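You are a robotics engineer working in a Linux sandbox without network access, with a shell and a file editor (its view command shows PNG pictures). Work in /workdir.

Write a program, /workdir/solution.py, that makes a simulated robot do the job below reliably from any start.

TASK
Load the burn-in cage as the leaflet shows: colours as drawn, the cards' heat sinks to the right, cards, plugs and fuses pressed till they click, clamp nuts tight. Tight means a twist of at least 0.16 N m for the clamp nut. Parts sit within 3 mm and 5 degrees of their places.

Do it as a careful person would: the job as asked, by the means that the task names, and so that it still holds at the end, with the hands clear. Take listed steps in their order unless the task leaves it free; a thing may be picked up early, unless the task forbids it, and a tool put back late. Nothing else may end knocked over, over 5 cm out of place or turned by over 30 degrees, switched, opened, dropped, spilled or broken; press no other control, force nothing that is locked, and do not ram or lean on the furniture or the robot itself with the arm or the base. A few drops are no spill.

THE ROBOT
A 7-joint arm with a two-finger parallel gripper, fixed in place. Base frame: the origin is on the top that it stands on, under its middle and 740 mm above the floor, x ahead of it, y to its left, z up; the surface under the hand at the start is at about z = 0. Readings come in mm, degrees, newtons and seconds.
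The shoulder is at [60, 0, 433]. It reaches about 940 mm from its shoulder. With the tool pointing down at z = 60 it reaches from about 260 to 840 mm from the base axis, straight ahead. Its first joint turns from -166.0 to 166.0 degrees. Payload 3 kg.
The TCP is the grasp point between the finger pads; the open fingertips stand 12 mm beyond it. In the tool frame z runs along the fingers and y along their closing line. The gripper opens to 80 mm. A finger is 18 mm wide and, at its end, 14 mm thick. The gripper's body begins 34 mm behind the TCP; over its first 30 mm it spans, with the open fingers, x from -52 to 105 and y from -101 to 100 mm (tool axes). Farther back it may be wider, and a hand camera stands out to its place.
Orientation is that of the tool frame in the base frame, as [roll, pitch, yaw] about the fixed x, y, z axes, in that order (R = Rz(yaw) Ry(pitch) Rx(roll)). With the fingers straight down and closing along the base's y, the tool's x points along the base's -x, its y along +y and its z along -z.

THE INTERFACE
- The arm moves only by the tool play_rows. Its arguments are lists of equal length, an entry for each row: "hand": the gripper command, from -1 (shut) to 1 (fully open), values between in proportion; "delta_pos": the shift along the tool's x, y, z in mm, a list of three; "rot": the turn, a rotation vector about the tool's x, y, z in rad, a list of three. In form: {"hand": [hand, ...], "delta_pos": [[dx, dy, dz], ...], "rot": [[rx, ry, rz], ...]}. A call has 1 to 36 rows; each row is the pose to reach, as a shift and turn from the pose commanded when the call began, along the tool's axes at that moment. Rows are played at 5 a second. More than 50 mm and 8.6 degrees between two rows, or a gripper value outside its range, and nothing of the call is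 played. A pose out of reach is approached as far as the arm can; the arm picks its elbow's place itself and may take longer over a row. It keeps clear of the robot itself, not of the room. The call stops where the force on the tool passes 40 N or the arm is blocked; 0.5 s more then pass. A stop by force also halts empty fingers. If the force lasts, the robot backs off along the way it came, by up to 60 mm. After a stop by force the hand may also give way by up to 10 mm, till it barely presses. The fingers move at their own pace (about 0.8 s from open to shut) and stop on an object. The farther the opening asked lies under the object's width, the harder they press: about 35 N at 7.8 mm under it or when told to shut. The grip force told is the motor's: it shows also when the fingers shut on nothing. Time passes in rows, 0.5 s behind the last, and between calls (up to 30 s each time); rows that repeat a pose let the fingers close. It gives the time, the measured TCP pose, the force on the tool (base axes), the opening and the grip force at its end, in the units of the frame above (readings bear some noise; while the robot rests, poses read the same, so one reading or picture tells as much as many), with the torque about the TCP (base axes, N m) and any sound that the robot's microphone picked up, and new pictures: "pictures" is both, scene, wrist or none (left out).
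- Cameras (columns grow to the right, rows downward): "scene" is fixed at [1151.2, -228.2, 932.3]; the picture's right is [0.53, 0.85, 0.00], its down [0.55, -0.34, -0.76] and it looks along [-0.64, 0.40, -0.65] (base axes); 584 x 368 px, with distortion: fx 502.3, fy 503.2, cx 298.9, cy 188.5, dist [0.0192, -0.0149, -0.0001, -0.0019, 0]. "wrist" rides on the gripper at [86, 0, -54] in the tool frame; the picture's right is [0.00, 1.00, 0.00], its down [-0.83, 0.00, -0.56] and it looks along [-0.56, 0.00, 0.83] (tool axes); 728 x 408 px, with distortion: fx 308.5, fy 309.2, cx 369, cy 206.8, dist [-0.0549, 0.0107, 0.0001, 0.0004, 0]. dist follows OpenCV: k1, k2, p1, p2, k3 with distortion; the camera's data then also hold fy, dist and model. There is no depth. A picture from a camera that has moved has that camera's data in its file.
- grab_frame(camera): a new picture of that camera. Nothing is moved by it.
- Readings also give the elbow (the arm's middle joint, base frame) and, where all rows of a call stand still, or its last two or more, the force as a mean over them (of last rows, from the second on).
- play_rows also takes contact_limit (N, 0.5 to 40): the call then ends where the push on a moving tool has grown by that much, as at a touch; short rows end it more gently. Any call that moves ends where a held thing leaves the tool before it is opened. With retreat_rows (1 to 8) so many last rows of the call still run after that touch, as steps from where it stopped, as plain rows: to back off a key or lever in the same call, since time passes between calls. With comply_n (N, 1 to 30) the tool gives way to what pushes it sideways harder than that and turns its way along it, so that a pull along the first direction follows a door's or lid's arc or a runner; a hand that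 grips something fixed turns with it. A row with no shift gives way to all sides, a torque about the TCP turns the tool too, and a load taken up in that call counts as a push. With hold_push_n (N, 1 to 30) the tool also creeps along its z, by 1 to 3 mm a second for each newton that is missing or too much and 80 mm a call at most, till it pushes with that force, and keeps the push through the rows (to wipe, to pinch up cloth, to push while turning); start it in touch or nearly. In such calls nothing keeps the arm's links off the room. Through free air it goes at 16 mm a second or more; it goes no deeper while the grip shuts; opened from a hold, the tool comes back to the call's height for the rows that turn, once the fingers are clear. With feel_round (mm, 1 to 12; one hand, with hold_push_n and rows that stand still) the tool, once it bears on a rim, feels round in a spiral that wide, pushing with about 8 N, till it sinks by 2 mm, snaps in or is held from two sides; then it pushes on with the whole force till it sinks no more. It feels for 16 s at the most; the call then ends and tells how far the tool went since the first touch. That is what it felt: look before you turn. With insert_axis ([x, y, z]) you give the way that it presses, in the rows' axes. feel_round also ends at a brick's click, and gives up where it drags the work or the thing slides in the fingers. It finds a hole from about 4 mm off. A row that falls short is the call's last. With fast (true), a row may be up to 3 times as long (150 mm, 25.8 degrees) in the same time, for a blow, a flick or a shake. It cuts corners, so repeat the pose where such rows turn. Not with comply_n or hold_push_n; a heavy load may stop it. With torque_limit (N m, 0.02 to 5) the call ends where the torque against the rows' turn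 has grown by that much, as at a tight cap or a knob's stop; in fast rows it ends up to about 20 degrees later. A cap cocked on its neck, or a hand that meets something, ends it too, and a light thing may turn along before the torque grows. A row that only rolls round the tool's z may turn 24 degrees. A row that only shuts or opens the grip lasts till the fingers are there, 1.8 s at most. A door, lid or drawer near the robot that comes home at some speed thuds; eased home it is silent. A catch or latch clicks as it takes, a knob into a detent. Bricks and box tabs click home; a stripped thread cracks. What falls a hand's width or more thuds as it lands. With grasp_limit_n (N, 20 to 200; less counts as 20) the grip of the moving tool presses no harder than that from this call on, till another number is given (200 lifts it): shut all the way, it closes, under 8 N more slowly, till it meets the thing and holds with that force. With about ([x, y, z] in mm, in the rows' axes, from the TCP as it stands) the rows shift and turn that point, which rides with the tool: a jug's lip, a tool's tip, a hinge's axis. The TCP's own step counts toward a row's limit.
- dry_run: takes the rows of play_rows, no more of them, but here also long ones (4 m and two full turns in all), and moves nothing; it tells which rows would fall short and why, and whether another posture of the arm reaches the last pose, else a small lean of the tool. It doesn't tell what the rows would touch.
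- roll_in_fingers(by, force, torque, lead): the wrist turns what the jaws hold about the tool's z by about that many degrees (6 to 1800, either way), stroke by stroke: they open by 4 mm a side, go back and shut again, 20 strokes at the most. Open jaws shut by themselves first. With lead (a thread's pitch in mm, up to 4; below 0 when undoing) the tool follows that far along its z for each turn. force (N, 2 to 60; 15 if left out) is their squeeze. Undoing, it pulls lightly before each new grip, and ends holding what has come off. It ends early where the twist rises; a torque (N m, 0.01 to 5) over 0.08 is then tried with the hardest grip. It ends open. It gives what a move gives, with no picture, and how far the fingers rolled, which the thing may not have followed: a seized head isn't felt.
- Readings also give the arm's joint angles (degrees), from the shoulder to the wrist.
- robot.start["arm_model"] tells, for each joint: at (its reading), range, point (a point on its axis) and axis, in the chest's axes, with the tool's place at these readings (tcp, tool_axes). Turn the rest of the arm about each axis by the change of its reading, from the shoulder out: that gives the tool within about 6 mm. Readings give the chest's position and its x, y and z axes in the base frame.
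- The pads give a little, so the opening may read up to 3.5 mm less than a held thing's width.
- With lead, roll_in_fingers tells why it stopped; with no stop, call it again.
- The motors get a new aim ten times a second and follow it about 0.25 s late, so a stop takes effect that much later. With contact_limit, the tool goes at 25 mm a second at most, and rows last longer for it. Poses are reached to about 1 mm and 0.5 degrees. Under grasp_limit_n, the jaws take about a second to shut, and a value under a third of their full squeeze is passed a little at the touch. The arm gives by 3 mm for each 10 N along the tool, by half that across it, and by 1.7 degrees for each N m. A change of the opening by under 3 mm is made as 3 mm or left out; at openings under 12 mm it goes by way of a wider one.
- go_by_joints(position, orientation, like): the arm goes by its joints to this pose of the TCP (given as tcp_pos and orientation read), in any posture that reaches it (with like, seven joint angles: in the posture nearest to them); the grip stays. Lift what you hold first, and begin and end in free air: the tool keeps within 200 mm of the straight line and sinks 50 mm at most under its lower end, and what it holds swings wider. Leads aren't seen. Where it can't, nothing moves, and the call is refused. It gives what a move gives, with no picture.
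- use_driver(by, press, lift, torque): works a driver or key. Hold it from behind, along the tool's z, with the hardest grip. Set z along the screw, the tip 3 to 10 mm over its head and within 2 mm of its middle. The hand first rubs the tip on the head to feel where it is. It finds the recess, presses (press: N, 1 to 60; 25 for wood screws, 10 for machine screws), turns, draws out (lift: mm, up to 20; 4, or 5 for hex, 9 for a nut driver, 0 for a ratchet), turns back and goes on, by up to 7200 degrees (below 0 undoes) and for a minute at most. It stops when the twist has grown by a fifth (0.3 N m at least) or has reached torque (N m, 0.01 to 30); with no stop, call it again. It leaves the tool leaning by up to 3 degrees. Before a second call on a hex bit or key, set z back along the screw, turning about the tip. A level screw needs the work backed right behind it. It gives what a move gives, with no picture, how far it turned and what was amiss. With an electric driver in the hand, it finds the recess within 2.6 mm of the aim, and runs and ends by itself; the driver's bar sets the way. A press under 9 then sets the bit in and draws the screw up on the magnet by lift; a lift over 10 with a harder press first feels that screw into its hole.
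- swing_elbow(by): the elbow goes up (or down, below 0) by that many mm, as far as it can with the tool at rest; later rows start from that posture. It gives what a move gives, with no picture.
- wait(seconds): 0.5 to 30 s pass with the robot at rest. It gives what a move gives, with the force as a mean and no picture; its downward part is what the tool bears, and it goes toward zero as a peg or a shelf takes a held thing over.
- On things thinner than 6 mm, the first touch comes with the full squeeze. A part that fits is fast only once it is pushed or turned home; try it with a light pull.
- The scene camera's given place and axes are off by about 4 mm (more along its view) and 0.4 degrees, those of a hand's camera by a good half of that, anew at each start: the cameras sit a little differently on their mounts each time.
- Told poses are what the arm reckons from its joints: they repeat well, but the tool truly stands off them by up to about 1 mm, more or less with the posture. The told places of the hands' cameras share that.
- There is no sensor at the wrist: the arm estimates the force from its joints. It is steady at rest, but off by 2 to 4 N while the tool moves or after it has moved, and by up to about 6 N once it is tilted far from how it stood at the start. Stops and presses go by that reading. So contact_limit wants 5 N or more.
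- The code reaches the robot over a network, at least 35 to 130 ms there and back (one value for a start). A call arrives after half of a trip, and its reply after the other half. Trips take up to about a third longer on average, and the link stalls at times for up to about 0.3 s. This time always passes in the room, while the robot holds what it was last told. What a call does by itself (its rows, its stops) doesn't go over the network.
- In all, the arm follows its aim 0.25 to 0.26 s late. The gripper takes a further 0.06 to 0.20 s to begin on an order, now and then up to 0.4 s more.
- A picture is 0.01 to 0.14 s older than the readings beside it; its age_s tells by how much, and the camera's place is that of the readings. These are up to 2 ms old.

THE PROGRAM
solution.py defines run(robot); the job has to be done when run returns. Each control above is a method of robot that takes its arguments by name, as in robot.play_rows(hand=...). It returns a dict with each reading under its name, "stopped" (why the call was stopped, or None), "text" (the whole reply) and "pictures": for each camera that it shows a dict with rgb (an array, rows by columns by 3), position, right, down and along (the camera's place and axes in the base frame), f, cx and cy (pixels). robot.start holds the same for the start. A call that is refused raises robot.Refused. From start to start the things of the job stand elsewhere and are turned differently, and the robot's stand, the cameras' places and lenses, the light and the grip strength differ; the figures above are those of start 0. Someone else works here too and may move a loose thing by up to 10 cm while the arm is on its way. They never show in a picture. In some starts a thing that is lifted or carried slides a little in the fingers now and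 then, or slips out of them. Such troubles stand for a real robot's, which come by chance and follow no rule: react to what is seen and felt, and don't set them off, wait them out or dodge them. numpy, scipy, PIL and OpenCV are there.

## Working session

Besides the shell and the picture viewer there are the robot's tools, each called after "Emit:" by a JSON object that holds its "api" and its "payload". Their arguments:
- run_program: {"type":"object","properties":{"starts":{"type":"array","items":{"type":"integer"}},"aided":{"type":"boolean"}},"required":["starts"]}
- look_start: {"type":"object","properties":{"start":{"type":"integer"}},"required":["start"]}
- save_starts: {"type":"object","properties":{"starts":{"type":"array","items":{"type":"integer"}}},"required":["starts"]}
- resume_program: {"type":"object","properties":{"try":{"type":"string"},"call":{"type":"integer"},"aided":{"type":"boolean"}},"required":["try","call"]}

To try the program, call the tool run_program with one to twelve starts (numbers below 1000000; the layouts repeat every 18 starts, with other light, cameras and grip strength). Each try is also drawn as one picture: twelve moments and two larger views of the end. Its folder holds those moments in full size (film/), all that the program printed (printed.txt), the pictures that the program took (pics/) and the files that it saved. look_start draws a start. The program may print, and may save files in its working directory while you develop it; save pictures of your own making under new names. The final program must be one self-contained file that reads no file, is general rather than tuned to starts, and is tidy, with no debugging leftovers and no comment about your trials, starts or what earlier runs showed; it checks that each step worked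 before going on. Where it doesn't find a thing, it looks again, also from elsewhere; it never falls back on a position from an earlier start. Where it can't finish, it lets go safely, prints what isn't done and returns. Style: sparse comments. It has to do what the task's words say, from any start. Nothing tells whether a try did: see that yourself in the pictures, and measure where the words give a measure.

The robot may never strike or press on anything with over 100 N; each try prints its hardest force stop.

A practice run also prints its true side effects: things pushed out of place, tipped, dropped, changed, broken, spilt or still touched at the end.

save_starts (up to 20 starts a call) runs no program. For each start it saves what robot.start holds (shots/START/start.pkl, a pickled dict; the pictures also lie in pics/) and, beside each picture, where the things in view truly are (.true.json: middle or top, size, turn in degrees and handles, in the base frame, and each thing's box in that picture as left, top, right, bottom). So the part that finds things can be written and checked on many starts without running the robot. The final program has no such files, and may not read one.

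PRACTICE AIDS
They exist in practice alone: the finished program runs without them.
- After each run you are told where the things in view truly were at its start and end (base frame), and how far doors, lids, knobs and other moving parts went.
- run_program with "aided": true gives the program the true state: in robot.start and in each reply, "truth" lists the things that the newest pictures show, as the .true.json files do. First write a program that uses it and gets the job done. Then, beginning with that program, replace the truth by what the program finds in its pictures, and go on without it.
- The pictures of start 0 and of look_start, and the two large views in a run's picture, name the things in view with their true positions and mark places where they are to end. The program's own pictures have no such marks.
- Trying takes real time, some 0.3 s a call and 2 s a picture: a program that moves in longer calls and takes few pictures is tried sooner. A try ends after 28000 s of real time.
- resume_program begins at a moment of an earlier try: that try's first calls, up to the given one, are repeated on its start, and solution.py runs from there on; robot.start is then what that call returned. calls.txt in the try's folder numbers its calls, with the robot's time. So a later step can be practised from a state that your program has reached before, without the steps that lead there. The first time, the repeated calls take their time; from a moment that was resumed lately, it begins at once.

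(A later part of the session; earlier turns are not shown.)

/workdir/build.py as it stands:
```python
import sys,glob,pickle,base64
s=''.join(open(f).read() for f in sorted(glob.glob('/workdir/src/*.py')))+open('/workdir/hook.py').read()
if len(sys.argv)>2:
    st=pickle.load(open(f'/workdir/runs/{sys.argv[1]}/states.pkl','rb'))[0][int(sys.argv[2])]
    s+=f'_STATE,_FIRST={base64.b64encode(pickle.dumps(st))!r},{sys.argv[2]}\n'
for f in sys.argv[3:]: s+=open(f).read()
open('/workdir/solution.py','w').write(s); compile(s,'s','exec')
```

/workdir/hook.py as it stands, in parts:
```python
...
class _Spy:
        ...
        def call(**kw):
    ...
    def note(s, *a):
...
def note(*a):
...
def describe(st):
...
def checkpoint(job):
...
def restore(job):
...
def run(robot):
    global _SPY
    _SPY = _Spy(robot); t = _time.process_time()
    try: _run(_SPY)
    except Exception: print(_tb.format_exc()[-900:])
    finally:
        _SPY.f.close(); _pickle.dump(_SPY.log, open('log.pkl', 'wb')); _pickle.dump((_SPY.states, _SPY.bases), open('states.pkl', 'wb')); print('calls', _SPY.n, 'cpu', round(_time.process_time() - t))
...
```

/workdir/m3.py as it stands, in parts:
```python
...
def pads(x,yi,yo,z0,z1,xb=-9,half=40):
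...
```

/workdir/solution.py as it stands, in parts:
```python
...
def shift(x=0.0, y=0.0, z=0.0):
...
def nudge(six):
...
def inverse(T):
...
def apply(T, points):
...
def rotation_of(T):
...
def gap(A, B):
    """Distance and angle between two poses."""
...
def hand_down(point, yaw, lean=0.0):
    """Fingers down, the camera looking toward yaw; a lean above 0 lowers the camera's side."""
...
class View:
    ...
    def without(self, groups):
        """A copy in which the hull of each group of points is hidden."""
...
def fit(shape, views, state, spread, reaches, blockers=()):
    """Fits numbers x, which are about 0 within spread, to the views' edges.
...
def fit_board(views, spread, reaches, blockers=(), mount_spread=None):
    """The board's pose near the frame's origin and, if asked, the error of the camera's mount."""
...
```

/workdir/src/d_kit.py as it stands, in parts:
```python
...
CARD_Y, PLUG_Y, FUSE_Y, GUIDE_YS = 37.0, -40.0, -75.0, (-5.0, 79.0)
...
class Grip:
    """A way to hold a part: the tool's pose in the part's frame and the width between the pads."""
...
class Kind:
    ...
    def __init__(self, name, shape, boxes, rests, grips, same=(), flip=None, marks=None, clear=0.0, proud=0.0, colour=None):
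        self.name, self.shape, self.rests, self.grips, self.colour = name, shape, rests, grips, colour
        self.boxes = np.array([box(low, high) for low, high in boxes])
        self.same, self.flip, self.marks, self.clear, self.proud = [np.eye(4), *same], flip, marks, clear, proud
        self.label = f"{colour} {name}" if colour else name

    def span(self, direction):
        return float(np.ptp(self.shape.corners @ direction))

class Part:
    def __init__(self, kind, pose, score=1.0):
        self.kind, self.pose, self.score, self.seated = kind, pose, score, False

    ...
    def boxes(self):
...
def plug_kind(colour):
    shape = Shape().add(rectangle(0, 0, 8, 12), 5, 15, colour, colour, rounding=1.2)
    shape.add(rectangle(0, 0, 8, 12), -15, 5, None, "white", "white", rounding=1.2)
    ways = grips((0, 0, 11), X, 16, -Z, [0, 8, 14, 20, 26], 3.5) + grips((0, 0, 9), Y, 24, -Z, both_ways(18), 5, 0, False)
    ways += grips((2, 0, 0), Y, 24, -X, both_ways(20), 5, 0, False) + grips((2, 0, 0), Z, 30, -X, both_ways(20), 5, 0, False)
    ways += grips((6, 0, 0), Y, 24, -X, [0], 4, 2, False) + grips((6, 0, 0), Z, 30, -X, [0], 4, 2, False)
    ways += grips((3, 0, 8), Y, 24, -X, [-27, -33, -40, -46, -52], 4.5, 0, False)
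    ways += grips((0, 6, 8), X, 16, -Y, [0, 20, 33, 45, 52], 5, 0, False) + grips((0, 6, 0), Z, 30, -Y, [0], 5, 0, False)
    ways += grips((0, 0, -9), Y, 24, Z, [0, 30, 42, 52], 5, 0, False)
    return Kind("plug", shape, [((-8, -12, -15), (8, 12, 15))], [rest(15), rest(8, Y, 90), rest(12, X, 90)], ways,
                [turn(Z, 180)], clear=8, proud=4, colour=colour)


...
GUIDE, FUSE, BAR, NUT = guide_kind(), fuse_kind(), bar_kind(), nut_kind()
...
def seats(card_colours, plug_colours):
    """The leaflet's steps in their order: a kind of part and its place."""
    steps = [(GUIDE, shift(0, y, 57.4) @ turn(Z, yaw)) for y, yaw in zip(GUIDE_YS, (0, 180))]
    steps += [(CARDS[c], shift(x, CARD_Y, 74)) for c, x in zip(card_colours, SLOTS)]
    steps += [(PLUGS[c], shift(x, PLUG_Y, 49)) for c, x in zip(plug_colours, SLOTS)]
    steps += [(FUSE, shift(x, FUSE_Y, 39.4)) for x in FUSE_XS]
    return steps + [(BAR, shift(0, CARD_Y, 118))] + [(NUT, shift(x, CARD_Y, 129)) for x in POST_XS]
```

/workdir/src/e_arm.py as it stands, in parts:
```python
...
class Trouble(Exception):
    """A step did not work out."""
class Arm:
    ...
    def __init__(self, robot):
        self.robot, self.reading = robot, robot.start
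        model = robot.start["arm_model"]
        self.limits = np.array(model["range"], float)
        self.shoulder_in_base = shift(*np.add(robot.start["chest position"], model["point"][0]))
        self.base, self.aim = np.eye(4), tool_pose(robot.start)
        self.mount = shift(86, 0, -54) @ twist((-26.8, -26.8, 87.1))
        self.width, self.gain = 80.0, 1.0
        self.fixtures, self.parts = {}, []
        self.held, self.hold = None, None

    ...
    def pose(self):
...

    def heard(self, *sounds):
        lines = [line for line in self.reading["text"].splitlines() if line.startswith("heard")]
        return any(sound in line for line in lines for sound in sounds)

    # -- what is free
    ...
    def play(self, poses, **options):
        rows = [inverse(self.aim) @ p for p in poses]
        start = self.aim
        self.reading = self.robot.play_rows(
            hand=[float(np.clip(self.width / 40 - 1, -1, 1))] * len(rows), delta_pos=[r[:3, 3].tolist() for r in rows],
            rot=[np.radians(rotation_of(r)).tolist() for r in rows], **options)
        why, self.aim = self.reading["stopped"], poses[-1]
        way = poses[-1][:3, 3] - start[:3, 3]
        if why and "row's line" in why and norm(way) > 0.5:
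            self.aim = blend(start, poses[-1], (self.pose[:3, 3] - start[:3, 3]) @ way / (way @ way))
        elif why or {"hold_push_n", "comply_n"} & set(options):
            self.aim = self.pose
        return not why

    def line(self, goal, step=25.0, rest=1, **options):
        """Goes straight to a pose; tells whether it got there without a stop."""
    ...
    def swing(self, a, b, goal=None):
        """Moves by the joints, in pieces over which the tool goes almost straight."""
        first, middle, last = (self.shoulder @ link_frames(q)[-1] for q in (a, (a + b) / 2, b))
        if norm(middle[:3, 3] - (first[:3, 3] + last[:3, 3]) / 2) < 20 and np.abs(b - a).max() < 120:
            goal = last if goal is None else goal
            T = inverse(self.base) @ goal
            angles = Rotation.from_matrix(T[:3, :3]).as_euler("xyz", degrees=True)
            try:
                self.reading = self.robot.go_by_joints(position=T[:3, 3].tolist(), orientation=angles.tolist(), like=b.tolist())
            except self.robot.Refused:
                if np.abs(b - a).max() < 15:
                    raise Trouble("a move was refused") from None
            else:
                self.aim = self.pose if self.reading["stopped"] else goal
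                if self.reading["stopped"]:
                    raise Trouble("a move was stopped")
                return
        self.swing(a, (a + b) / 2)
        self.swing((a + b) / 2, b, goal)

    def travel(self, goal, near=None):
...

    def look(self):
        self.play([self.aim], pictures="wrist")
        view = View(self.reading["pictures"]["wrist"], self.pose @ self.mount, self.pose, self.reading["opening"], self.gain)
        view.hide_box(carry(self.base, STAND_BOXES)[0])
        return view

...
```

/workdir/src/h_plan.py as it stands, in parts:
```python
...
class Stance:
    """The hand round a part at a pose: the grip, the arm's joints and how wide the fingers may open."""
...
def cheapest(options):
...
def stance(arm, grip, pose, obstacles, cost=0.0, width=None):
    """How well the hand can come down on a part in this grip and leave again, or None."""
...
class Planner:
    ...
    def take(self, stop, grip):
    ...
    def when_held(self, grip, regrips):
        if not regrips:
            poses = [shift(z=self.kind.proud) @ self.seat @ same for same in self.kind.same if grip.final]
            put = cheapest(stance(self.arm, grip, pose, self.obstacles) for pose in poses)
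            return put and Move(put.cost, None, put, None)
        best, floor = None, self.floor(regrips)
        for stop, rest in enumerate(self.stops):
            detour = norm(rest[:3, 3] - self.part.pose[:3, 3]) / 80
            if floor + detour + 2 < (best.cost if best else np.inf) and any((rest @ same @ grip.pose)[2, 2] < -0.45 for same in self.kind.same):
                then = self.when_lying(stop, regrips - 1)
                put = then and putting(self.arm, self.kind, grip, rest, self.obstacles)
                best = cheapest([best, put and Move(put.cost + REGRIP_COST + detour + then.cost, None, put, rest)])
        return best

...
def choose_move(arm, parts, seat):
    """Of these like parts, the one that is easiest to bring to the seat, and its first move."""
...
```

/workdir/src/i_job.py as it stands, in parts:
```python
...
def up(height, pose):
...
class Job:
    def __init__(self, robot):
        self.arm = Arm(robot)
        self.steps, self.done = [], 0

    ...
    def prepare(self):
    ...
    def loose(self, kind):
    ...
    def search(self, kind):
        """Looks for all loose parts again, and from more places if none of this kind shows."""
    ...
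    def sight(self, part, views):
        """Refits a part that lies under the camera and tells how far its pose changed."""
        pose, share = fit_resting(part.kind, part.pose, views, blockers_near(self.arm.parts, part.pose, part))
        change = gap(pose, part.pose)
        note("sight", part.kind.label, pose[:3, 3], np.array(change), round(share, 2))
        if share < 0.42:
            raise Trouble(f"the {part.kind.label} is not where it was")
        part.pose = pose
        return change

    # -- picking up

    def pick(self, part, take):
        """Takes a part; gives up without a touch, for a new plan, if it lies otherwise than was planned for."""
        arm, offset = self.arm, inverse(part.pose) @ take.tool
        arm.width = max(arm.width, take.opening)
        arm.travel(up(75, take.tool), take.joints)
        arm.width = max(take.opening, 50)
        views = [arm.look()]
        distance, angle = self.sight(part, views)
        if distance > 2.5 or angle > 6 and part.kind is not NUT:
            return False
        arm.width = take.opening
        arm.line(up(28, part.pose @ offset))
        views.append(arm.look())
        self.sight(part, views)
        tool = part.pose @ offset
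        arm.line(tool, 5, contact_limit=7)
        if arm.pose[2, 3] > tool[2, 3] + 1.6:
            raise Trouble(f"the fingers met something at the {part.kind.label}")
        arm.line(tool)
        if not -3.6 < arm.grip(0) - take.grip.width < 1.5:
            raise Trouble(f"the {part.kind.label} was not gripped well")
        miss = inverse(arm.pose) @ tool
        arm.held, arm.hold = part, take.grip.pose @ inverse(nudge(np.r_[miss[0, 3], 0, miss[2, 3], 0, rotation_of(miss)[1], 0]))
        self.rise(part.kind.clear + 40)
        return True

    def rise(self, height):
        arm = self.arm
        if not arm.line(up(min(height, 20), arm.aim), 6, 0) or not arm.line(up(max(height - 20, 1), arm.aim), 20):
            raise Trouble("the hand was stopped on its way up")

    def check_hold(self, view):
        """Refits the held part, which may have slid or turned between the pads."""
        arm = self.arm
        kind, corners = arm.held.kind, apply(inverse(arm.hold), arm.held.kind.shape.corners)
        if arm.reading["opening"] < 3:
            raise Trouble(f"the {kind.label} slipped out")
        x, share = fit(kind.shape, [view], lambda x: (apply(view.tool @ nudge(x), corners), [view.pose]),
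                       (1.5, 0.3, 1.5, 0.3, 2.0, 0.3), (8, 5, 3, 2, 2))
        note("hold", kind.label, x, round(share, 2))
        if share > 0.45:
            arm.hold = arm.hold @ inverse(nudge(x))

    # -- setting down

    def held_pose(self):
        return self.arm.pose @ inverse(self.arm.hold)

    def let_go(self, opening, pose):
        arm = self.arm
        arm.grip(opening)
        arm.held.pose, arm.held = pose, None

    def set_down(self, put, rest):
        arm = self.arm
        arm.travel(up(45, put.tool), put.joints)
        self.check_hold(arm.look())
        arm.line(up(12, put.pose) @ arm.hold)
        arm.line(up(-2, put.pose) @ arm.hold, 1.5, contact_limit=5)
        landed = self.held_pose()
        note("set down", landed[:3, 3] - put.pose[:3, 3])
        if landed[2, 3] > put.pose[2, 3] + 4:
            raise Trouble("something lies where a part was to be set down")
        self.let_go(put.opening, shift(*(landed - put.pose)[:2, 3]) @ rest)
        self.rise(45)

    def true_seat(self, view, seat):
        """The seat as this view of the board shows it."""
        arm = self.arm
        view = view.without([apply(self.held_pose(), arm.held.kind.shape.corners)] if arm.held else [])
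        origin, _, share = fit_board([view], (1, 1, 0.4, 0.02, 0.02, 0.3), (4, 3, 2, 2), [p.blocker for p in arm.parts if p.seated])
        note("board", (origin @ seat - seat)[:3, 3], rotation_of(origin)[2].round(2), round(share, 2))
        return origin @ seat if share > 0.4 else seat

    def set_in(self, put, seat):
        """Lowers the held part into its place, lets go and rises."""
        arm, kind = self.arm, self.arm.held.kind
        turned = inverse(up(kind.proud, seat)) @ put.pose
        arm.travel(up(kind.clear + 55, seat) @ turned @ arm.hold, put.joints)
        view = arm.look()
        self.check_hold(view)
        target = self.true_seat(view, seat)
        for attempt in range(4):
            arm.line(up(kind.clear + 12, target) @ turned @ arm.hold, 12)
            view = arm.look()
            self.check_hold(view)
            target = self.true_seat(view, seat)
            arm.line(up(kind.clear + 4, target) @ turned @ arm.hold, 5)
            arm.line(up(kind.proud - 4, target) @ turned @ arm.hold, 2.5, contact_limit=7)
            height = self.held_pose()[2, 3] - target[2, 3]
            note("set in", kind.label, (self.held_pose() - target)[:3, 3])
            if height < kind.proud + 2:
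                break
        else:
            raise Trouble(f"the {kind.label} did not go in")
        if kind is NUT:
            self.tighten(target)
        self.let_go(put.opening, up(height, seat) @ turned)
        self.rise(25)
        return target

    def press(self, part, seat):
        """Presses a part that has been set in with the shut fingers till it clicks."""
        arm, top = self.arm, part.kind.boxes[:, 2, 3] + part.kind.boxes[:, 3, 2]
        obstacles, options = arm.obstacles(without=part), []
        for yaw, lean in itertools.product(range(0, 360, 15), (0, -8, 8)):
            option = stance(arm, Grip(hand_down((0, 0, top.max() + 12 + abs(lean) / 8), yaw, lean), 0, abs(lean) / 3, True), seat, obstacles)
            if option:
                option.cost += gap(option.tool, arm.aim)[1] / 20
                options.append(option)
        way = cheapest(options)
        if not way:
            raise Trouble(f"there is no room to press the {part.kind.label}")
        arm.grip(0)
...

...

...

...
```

View /workdir/runs/008_start1/film.png

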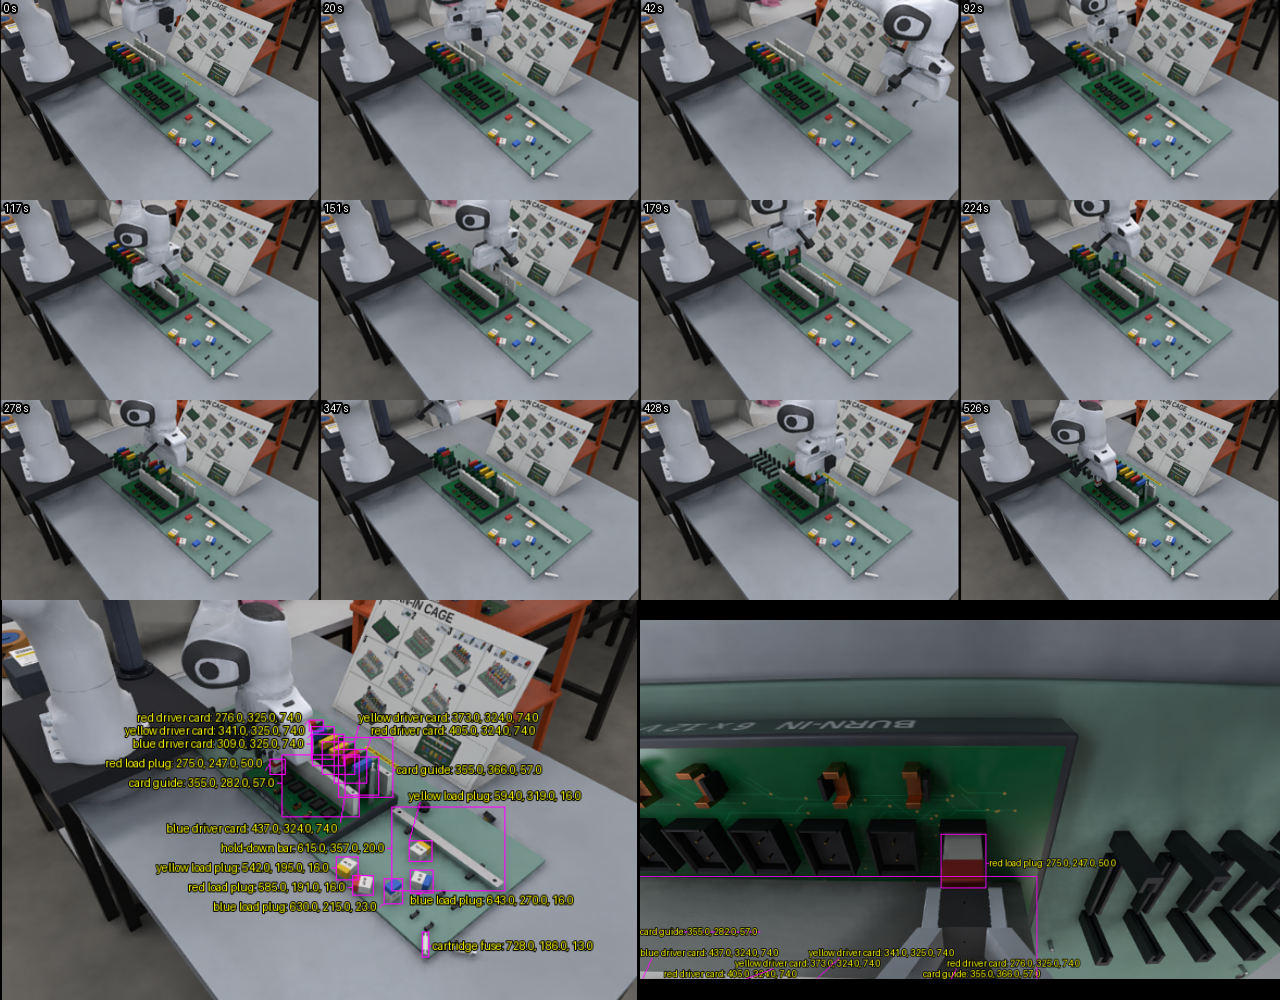

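```bash
cd /workdir && tail -32 runs/008_start1/trace.txt | sed 's/  */ /g' | cut -c1-260; echo; sed -n '/CHECKPOINT 113/,/CHECKPOINT 141/p' runs/008_start1/trace.txt | grep -v '^#\|^  T'| sed 's/  */ /g' | cut -c1-100; ls -la --time-style=full-iso runs/008_start1/ runs/007_start*/solution.py runs/007_start*/film.png runs/007_start*/log.pkl | cut -c25-; ls -la --time-style=full-iso runs/008_start1/pics | sed -n '4,8p;100,104p' | cut -c25-
```

```text
# hold red plug [ 0.79 0. 0.17 -0. -0.95 0.01] 0.71
# board [-0.08 -0.57 -0.55] -0.03 0.86
296 play t496 [-79.5 -41.2 87.9] F [-0. 2. 1.] o 15.2 q [ 37 27 5 165 -10 -17 -38] 
297 play t496 [-79.5 -41.2 88. ] F [-0. 2. 1.] o 15.2 q [ 37 27 5 165 -10 -17 -38] {'pictures': 'wrist'} 
 T red load plug [-80.1 -38.9 69. ] 0 1
# hold red plug [ 0.5 0.05 -0.41 -0.03 0.07 0.03] 0.82
# board [ 0.39 -0.9 -0.54] 0.0 0.87
298 play t498 [-79.6 -41. 79.5] F [-2. 0. 3.] o 15.2 q [ 38 29 5 164 -10 -18 -39] 
299 play t499 [-79.9 -42.1 69.4] F [-2. -1. -1.] o 15.2 q [ 38 32 4 163 -10 -20 -39] {'contact_limit': 7} heard: snap; stopped in row 6: the force on the tool changed by as much as was asked; the commanded pose now lies on the row's line, as far along as the t
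# set in red plug [-0.34 -0.89 2.03]
300 play t501 [-79.8 -42.1 69.4] F [-1. 1. 1.] o 26.1 q [ 38 32 4 163 -10 -20 -39] 
301 play t502 [-79.7 -42. 90.4] F [-3. 1. -0.] o 26.1 q [ 36 27 6 165 -11 -17 -38] 
302 play t503 [-79.5 -41.9 95.3] F [-0. 1. -0.] o 26.1 q [ 36 25 6 166 -11 -16 -38] 
303 play t504 [-79.6 -41.8 95.2] F [-0. 1. -0.] o 0.0 q [ 36 25 6 166 -11 -16 -38] 
304 play t506 [-80.1 -41.3 92.3] F [-0. 1. 2.] o 0.0 q [ 48 24 -1 163 -4 -7 -38] 
305 play t508 [-79.8 -40.9 77.6] F [-1. 0. -0.] o 0.0 q [ 49 27 -1 162 -4 -10 -38] {'contact_limit': 6} stopped in row 10: the force on the tool changed by as much as was asked; the commanded pose now lies on the row's line, as far along as the tool got
# touch 2.1379334743579363
306 play t510 [-79.8 -41. 77.6] F [-2. 1. 0.] o 0.0 q [ 49 27 -1 162 -4 -10 -38] {'contact_limit': 12} stopped in row 6: the force on the tool changed by as much as was asked; the commanded pose now lies on the row's line, as far along as the tool got
# press 12 2.1379334743579363 False
307 play t511 [-79.6 -41. 78.2] F [-2. 1. 1.] o 0.0 q [ 49 27 -1 162 -4 -9 -38] 
308 play t513 [-79.7 -40.9 77.2] F [-1. 2. 1.] o 0.0 q [ 49 27 -1 162 -4 -10 -38] {'contact_limit': 18} stopped in row 9: the force on the tool changed by as much as was asked; the commanded pose now lies on the row's line, as far along as the tool got
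# press 18 1.7379334743579449 False
309 play t514 [-79.7 -40.9 78.5] F [-0. 3. 0.] o 0.0 q [ 49 27 -1 162 -4 -9 -38] 
310 play t517 [-79.5 -41. 77.5] F [-2. 1. 0.] o 0.0 q [ 49 27 -1 162 -4 -9 -38] {'contact_limit': 24} stopped in row 10: the force on the tool changed by as much as was asked; the commanded pose now lies on the row's line, as far along as the tool got
# press 24 2.037933474357942 False
311 play t518 [-79.5 -41.1 78.2] F [-1. 2. 0.] o 0.0 q [ 49 27 -1 162 -4 -9 -38] 
312 play t521 [-80. -41.6 77.4] F [-2. 2. -1.] o 0.0 q [ 49 27 -2 162 -4 -9 -38] {'contact_limit': 30} stopped in row 12: the force on the tool changed by as much as was asked; the commanded pose now lies on the row's line, as far along as the tool got
# press 30 1.9379334743579477 False
313 play t522 [-80.6 -42.5 78.3] F [-2. 2. 1.] o 0.0 q [ 49 27 -2 162 -4 -9 -38] 
314 play t525 [-80.2 -42.1 77.6] F [-1. 1. 1.] o 0.0 q [ 49 27 -2 162 -4 -9 -38] {'contact_limit': 35} stopped in row 13: the force on the tool changed by as much as was asked; the commanded pose now lies on the row's line, as far along as the tool got
# press 35 2.1379334743579363 False
315 play t526 [-80.3 -43.8 78.2] F [-0. 1. -1.] o 0.0 q [ 49 27 -2 162 -5 -9 -38] 

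114 go_b t205 [-227.7 55.2 161.1] F [-1. 2. 1.] o 0.0 q [ 63 8 13 164 -13 9 -47] 
115 go_b t207 [-354.9 17. 163.8] F [-2. 1. 1.] o 0.0 q [ 93 3 7 170 -4 6 14] 
116 play t208 [-354.8 17.1 163.7] F [-2. 1. 1.] o 49.8 q [ 93 3 7 170 -4 6 14] {'pictures': 'wrist'}
117 play t210 [-354.1 16.1 116.7] F [-1. -1. 1.] o 21.8 q [101 16 0 168 -3 -4 14] 
118 play t210 [-354.1 16. 116.8] F [-1. -1. 1.] o 21.8 q [101 16 0 168 -3 -4 14] {'pictures': 'wrist
119 play t212 [-354.8 16.6 88.7] F [-1. -1. -1.] o 21.8 q [ 99 24 0 166 -4 -10 13] {'contact_limit':
120 play t213 [-354.8 16.6 88.7] F [-1. -1. -1.] o 21.8 q [ 99 24 0 166 -4 -10 13] 
121 play t214 [-354.8 16.6 88.7] F [-1. -1. -1.] o 11.2 q [ 99 24 0 166 -4 -10 13] 
122 play t216 [-354.4 16.5 108.3] F [-1. 3. -1.] o 11.2 q [ 98 19 1 167 -4 -7 13] 
123 play t217 [-354.3 16.5 167.5] F [-1. 0. -0.] o 11.2 q [ 88 2 13 171 2 6 9] 
124 go_b t219 [-204.8 84.4 263.7] F [-2. 2. -1.] o 11.2 q [ 70 -10 7 159 2 30 -14] 
125 go_b t220 [-47.7 36.5 397. ] F [-1. -0. -1.] o 11.2 q [ 52 -22 0 147 0 55 -38] 
126 go_b t222 [-47.7 37.4 206.8] F [-1. -0. -0.] o 11.2 q [ 51 4 2 155 -1 21 -36] 
127 play t222 [-47.9 37.3 206.7] F [-1. -0. -0.] o 11.2 q [ 51 4 2 155 -1 21 -36] {'pictures': 'wris
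128 play t224 [-48.7 35.8 163.3] F [-1. -1. -0.] o 11.2 q [ 50 12 2 154 0 14 -37] 
129 play t225 [-48.8 35.9 163.4] F [-1. -1. -0.] o 11.2 q [ 50 12 2 154 0 14 -37] {'pictures': 'wris
130 play t226 [-48.7 37.4 154.5] F [-1. -0. 0.] o 11.2 q [ 50 14 3 154 0 12 -38] 
131 play t230 [-48.1 36.9 118. ] F [-3. 1. 3.] o 11.2 q [ 50 22 2 152 0 6 -38] {'contact_limit': 7} 
132 play t231 [-48.1 36.9 117.9] F [-3. 0. 4.] o 19.1 q [ 50 22 2 152 0 6 -37] 
133 play t232 [-48.1 37.2 138. ] F [-2. 0. -2.] o 19.1 q [ 49 18 3 153 0 9 -38] 
134 play t233 [-48.1 37.1 143.2] F [-1. 1. -1.] o 19.1 q [ 49 16 3 153 0 10 -38] 
135 play t235 [-48.1 37.1 143.1] F [-2. 1. -1.] o 0.0 q [ 49 16 3 153 0 10 -38] 
136 play t236 [-47.8 37.1 143.1] F [ 1. -1. -0.] o 0.0 q [ 51 16 1 153 -2 10 -36] 
137 play t238 [-48.5 37. 131.8] F [-1. 1. 2.] o 0.0 q [ 51 19 1 153 -2 9 -35] {'contact_limit': 6} s
138 play t241 [-48.5 38. 129.4] F [-2. 0. 2.] o 0.0 q [ 51 19 1 153 -2 8 -36] {'contact_limit': 12} 
139 play t242 [-48.6 38. 130.6] F [-1. -1. 0.] o 0.0 q [ 51 19 1 153 -2 8 -36] 
140 play t245 [-48.3 38.6 126.3] F [1. 1. 2.] o 0.0 q [ 51 20 1 152 -2 7 -36] {'contact_limit': 18} 
141 play t246 [-48.1 36.4 160.1] F [-1. 1. -0.] o 0.0 q [ 50 13 3 154 -2 14 -36] 
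 1382114 1970-01-01 00:00:00.000000000 +0000 runs/007_start0/film.png
 6470944 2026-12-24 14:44:12.619397986 +0000 runs/007_start0/log.pkl
   36609 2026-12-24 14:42:53.583877999 +0000 runs/007_start0/solution.py
 1325021 1970-01-01 00:00:00.000000000 +0000 runs/007_start1/film.png
 7580293 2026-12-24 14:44:29.825606384 +0000 runs/007_start1/log.pkl
   36609 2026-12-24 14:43:26.607149783 +0000 runs/007_start1/solution.py
 1478132 1970-01-01 00:00:00.000000000 +0000 runs/007_start11/film.png
 6453445 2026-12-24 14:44:10.218971941 +0000 runs/007_start11/log.pkl
   36609 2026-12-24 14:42:51.563135297 +0000 runs/007_start11/solution.py
 1357448 1970-01-01 00:00:00.000000000 +0000 runs/007_start14/film.png
 7410851 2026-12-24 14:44:09.005607319 +0000 runs/007_start14/log.pkl
   36609 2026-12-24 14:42:51.968140906 +0000 runs/007_start14/solution.py
 1502557 1970-01-01 00:00:00.000000000 +0000 runs/007_start2/film.png
 5967960 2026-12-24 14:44:33.113606236 +0000 runs/007_start2/log.pkl
   36609 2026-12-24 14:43:25.218927676 +0000 runs/007_start2/solution.py
 1355869 1970-01-01 00:00:00.000000000 +0000 runs/007_start9/film.png
 6158837 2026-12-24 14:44:06.853607415 +0000 runs/007_start9/log.pkl
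   36609 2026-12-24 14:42:53.293378187 +0000 runs/007_start9/solution.py



t     4096 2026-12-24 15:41:53.041451753 +0000 .
t     4096 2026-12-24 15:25:47.249495125 +0000 ..
t     7012 1970-01-01 00:00:00.000000000 +0000 calls.txt
t     4096 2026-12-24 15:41:52.897451759 +0000 film
t  1500763 1970-01-01 00:00:00.000000000 +0000 film.png
t 27459331 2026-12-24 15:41:17.369453355 +0000 log.pkl
t     4096 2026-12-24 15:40:25.975098850 +0000 pics
t       56 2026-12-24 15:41:17.437453352 +0000 printed.txt
t    80793 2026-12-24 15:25:47.257611735 +0000 solution.py
t   521239 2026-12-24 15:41:17.429453352 +0000 states.pkl
t    44690 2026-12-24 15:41:17.257453360 +0000 trace.txt
    274 1970-01-01 00:00:00.000000000 +0000 000_scene.json
 346140 1970-01-01 00:00:00.000000000 +0000 000_scene.png
    269 1970-01-01 00:00:00.000000000 +0000 000_wrist.json
 472724 1970-01-01 00:00:00.000000000 +0000 000_wrist.png
    274 1970-01-01 00:00:00.000000000 +0000 001_scene.json
    271 1970-01-01 00:00:00.000000000 +0000 276_wrist.json
 454281 1970-01-01 00:00:00.000000000 +0000 276_wrist.png
    271 1970-01-01 00:00:00.000000000 +0000 286_wrist.json
 473190 1970-01-01 00:00:00.000000000 +0000 286_wrist.png
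    270 1970-01-01 00:00:00.000000000 +0000 288_wrist.json
```

```bash
cd /workdir && python3 - <<'E'
s=open('/workdir/src/e_arm.py').read()
s=s.replace('''    def heard(self, *sounds):
        lines = [line for line in self.reading["text"].splitlines() if line.startswith("heard")]
        return any(sound in line for line in lines for sound in sounds)
''','''    def call(self, control, **arguments):
        self.reading = getattr(self.robot, control)(**arguments)
        sounds = " ".join(line for line in self.reading["text"].splitlines() if line.startswith("heard"))
        self.clicks += "snap" in sounds or "click" in sounds
        return self.reading["stopped"]
''')
s=s.replace("self.width, self.gain = 80.0, 1.0","self.width, self.gain, self.clicks = 80.0, 1.0, 0")
s=s.replace('''        self.reading = self.robot.play_rows(
            hand=''','''        why = self.call(
            "play_rows", hand=''')
s=s.replace('''        why, self.aim = self.reading["stopped"], poses[-1]
''','''        self.aim = poses[-1]
''')
s=s.replace('''                self.reading = self.robot.go_by_joints(position=T[:3, 3].tolist(), orientation=angles.tolist(), like=b.tolist())''','''                why = self.call("go_by_joints", position=T[:3, 3].tolist(), orientation=angles.tolist(), like=b.tolist())''')
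s=s.replace('''                self.aim = self.pose if self.reading["stopped"] else goal
                if self.reading["stopped"]:''','''                self.aim = self.pose if why else goal
                if why:''')
s=s.replace('''    def look(self):
        self.play([self.aim], pictures="wrist")
''','''    def look(self, goal=None, step=25.0):
        """Takes a picture, here or at the end of a straight move."""
        if not (self.play([self.aim], pictures="wrist") if goal is None else self.line(goal, step, 2, pictures="wrist")):
            raise Trouble("a move was stopped")
''')
open('/workdir/src/e_arm.py','w').write(s)

s=open('/workdir/src/d_kit.py').read()
s=s.replace("shift(x, PLUG_Y, 49)","shift(x, PLUG_Y, 50.4)").replace("clear=8, proud=4, colour=colour","clear=7, proud=1.5, colour=colour")
s=s.replace('''        self.label = f"{colour} {name}" if colour else name
''','''        self.label = f"{colour} {name}" if colour else name
        self.clicks = name in ("card", "plug", "fuse")
        self.freed = proud if name == "fuse" else 0.0
''')
open('/workdir/src/d_kit.py','w').write(s)
s=open('/workdir/src/h_plan.py').read()
s=s.replace("shift(z=self.kind.proud) @ self.seat","shift(z=self.kind.freed) @ self.seat")
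open('/workdir/src/h_plan.py','w').write(s)

s=open('/workdir/src/i_job.py').read()
a=s.index("    # -- picking up")
s=s[:a]+'''    # -- picking up

    def pick(self, part, take):
        """Takes a part; gives up without a touch, for a new plan, if it lies otherwise than was planned for."""
        arm, offset = self.arm, inverse(part.pose) @ take.tool
        arm.travel(up(70, take.tool), take.joints)
        arm.width = max(take.opening, 50)
        views = [arm.look()]
        distance, angle = self.sight(part, views)
        if distance > 2.5 or angle > 6 and part.kind is not NUT:
            return False
        arm.width = take.opening
        views.append(arm.look(up(26, part.pose @ offset)))
        self.sight(part, views)
        tool = part.pose @ offset
        if not arm.line(tool, 5, contact_limit=7):
            if arm.pose[2, 3] > tool[2, 3] + 1.6:
                raise Trouble(f"the fingers met something at the {part.kind.label}")
            arm.line(tool)
        if not -3.6 < arm.grip(0) - take.grip.width < 1.5:
            arm.grip(take.opening)
            raise Trouble(f"the {part.kind.label} was not gripped well")
        miss = inverse(arm.pose) @ tool
        arm.held, arm.hold = part, take.grip.pose @ inverse(nudge(np.r_[miss[0, 3], 0, miss[2, 3], 0, rotation_of(miss)[1], 0]))
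        self.rise(part.kind.clear + 40)
        return True

    def rise(self, height):
        """Goes straight up, slowly at first."""
        arm = self.arm
        heights = [h for h in (3, 8, 15, 25, 40, 60, 80, 100, 125) if h < height] + [height]
        if not arm.play([up(h, arm.aim) for h in heights]):
            raise Trouble("the hand was stopped on its way up")

    def check_hold(self, view):
        """Refits the held part, which may have slid or turned between the pads."""
        arm = self.arm
        kind, corners = arm.held.kind, apply(inverse(arm.hold), arm.held.kind.shape.corners)
        if arm.reading["opening"] < 3:
            raise Trouble(f"the {kind.label} slipped out")
        x, share = fit(kind.shape, [view], lambda x: (apply(view.tool @ nudge(x), corners), [view.pose]),
                       (1.5, 0.3, 1.5, 0.3, 2.0, 0.3), (8, 5, 3, 2, 2))
        note("hold", kind.label, x, round(share, 2))
        if share > 0.45:
            arm.hold = arm.hold @ inverse(nudge(x))

    # -- setting down

    def held_pose(self):
        return self.arm.pose @ inverse(self.arm.hold)

    def let_go(self, opening, pose):
        arm = self.arm
        arm.grip(opening)
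        arm.held.pose, arm.held = pose, None

    def set_down(self, put, rest):
        arm = self.arm
        height = 45 + arm.held.kind.clear * (arm.held.kind.name == "card")
        arm.travel(up(height, put.pose) @ arm.hold, put.joints)
        self.check_hold(arm.look())
        arm.line(up(height - 35, put.pose) @ arm.hold, 15, 0)
        arm.line(up(-2.5, put.pose) @ arm.hold, 2, contact_limit=5)
        landed = self.held_pose()
        note("set down", landed[:3, 3] - put.pose[:3, 3])
        if landed[2, 3] > put.pose[2, 3] + 4:
            raise Trouble("something lies where a part was to be set down")
        self.let_go(put.opening, shift(*(landed - put.pose)[:2, 3]) @ rest)
        self.rise(45)

    def true_seat(self, view, seat):
        """The seat as this view of the board shows it."""
        arm = self.arm
        view = view.without([apply(self.held_pose(), arm.held.kind.shape.corners)] if arm.held else [])
        origin, _, share = fit_board([view], (1, 1, 0.4, 0.02, 0.02, 0.3), (4, 3, 2, 2), [p.blocker for p in arm.parts if p.seated])
        note("board", (origin @ seat - seat)[:3, 3], rotation_of(origin)[2].round(2), round(share, 2))
        return origin @ seat if share > 0.4 else seat

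    def set_in(self, put, seat):
        """Lowers the held part into its place, presses it home where the grip allows, lets go and rises."""
        arm, part, kind = self.arm, self.arm.held, self.arm.held.kind
        turned = inverse(up(kind.freed, seat)) @ put.pose

        def tool(height, aside=(0, 0)):
            return shift(*aside, height) @ target @ turned @ arm.hold

        def height():
            return self.held_pose()[2, 3] - target[2, 3]

        target = seat
        arm.travel(tool(kind.clear + 55), put.joints)
        view, clicks = arm.look(), arm.clicks
        self.check_hold(view)
        target = self.true_seat(view, seat)
        for attempt in range(4):
            view = arm.look(tool(kind.clear + 12), 15)
            self.check_hold(view)
            target = self.true_seat(view, seat)
            arm.line(tool(kind.clear + 4), 5)
            arm.line(tool(kind.proud - 4), 3, contact_limit=7)
            note("set in", kind.label, (self.held_pose() - target)[:3, 3])
            if height() < kind.proud + 2:
                break
        else:
            raise Trouble(f"the {kind.label} did not go in")
        if kind.clicks and not kind.freed and arm.clicks == clicks:
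            arm.line(tool(-11), 1.5, 0, contact_limit=25)
            note("pushed", height(), arm.clicks - clicks)
        part.home = arm.clicks > clicks if kind.clicks else kind is not NUT
        if kind is NUT:
            self.tighten(part, target)
        self.let_go(put.opening, up(height(), seat) @ turned)
        self.rise(28)

    def press(self, part, seat):
        """Presses a part that has been set in with the shut fingers till it clicks."""
        arm, top = self.arm, (part.kind.boxes[:, 2, 3] + part.kind.boxes[:, 3, 2]).max()
        obstacles, options = arm.obstacles(without=part), []
        for yaw, lean in itertools.product(range(0, 360, 15), (0, -8, 8)):
            grip = Grip(hand_down((0, 0, top + 12 + abs(lean) / 8), yaw, lean), 0, abs(lean) / 3, True)
            options.append(stance(arm, grip, seat, obstacles, gap(seat @ grip.pose, arm.aim)[1] / 20))
        way, clicks = cheapest(options), arm.clicks
        if not way:
            raise Trouble(f"there is no room to press the {part.kind.label}")
        note("press way", describe(way))
        arm.grip(0)
        above = up(part.kind.proud + 10, way.tool)
        if gap(above, arm.aim)[0] > 50 or gap(above, arm.aim)[1] > 10:
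            arm.travel(up(40, way.tool), way.joints)
        arm.line(above, 10)
        for force in (6, 12, 18, 26, 34):
            arm.line(up(-14, way.tool), 1.5, 0, contact_limit=force)
            depth = arm.pose[2, 3] - way.tool[2, 3]
            note("press", force, depth, arm.clicks - clicks)
            if arm.clicks > clicks:
                break
        self.rise(35)
        if arm.clicks == clicks and depth > 1.5:
            raise Trouble(f"the {part.kind.label} did not click")
        part.home = True

    def tighten(self, part, seat):
        arm = self.arm
        for _ in range(4):
            arm.call("roll_in_fingers", by=1800, force=20, torque=0.25, lead=1.0)
            arm.aim = arm.pose
            note("rolled", arm.reading["text"], (self.held_pose() - seat)[:3, 3])
            if "twist" in arm.reading["text"]:
                break
        part.home = True

    # -- the steps

    def advance(self, kind, seat):
        """Makes one move toward a step's end and tells whether the step is done."""
        arm = self.arm
        part, move = choose_move(arm, self.loose(kind), seat)
        if not move:
            raise Trouble(f"no {kind.label} was found within reach")
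        note("move", kind.label, round(move.cost), describe(move.take), describe(move.put))
        if not self.pick(part, move.take):
            return False
        self.way_back = Stance(move.take.grip, self.taken_from, move.take.joints, move.take.opening, 0)
        if move.rest is not None:
            self.set_down(move.put, move.rest)
            return False
        self.set_in(move.put, seat)
        if not part.home:
            self.press(part, seat)
        part.pose, part.seated = seat, True
        return True

    def recover(self, kind):
        """Frees the hand, putting back what it still holds, and takes stock anew."""
        arm = self.arm
        arm.aim = arm.pose
        arm.play([arm.aim] * 3)
        if arm.reading["opening"] < 3:
            arm.held = None
        self.rise(np.clip(170 - arm.aim[2, 3], 30, 90))
        if arm.held:
            self.set_down(self.way_back, self.way_back.pose)
        arm.grip(80)
        self.search(kind)

    def work(self):
        if not self.steps:
            self.prepare()
        while self.done < len(self.steps):
            kind, seat = self.steps[self.done]
            mishaps = 0
            for _ in range(14):
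                checkpoint(self)
                try:
                    if self.advance(kind, seat):
                        break
                except Trouble as trouble:
                    note("TROUBLE", trouble)
                    mishaps += 1
                    if mishaps > MISHAPS:
                        raise
                    self.recover(kind)
            else:
                raise Trouble("too many moves")
            self.done += 1


MISHAPS = 1


def run(robot):
    job = Job(robot)
    restore(job)
    try:
        job.work()
    except Trouble as trouble:
        print("Not done:", trouble, job.done)
'''
s=s.replace("        self.rise(part.kind.clear + 40)\n","        self.way_back = Stance(take.grip, tool @ inverse(take.grip.pose), take.joints, take.opening, 0.0)\n        self.rise(part.kind.clear + 40)\n")
s=s.replace("        self.way_back = Stance(move.take.grip, self.taken_from, move.take.joints, move.take.opening, 0)\n","")
s=s.replace("self.steps, self.done = [], 0","self.steps, self.done, self.way_back = [], 0, None")
open('/workdir/src/i_job.py','w').write(s)
s=open('/workdir/src/d_kit.py').read()
s=s.replace("self.kind, self.pose, self.score, self.seated = kind, pose, score, False","self.kind, self.pose, self.score = kind, pose, score\n        self.home = self.seated = False")
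open('/workdir/src/d_kit.py','w').write(s)
E
cat > sub.py <<'E'
import os as _os
_ID = int(_os.getcwd().rsplit('start', 1)[1])
_SUB = {18: [16, 17, 18], 19: [14, 15, 16, 17, 18], 20: [8, 9, 10], 27: [14, 15, 16, 17, 18], 29: [16, 17, 18], 32: [8, 9, 10, 14]}[_ID]
_prepare = Job.prepare
def _prep(self):
    _prepare(self); self.all = self.steps
    self.steps = [self.all[k] for k in _SUB] + [s for k, s in enumerate(self.all) if k not in _SUB]
Job.prepare = _prep
_advance = Job.advance
def _adv(self, kind, seat):
    if self.done >= len(_SUB): raise SystemError('subset done')
    return _advance(self, kind, seat)
Job.advance = _adv
E
python3 build.py; cat sub.py >> solution.py; sed -i "s/print(_tb.format_exc()\[-900:\])/print(_tb.format_exc()[-(900 if 'subset done' not in _tb.format_exc() else 12):])/" hook.py solution.py
```

```text
(no output)
```

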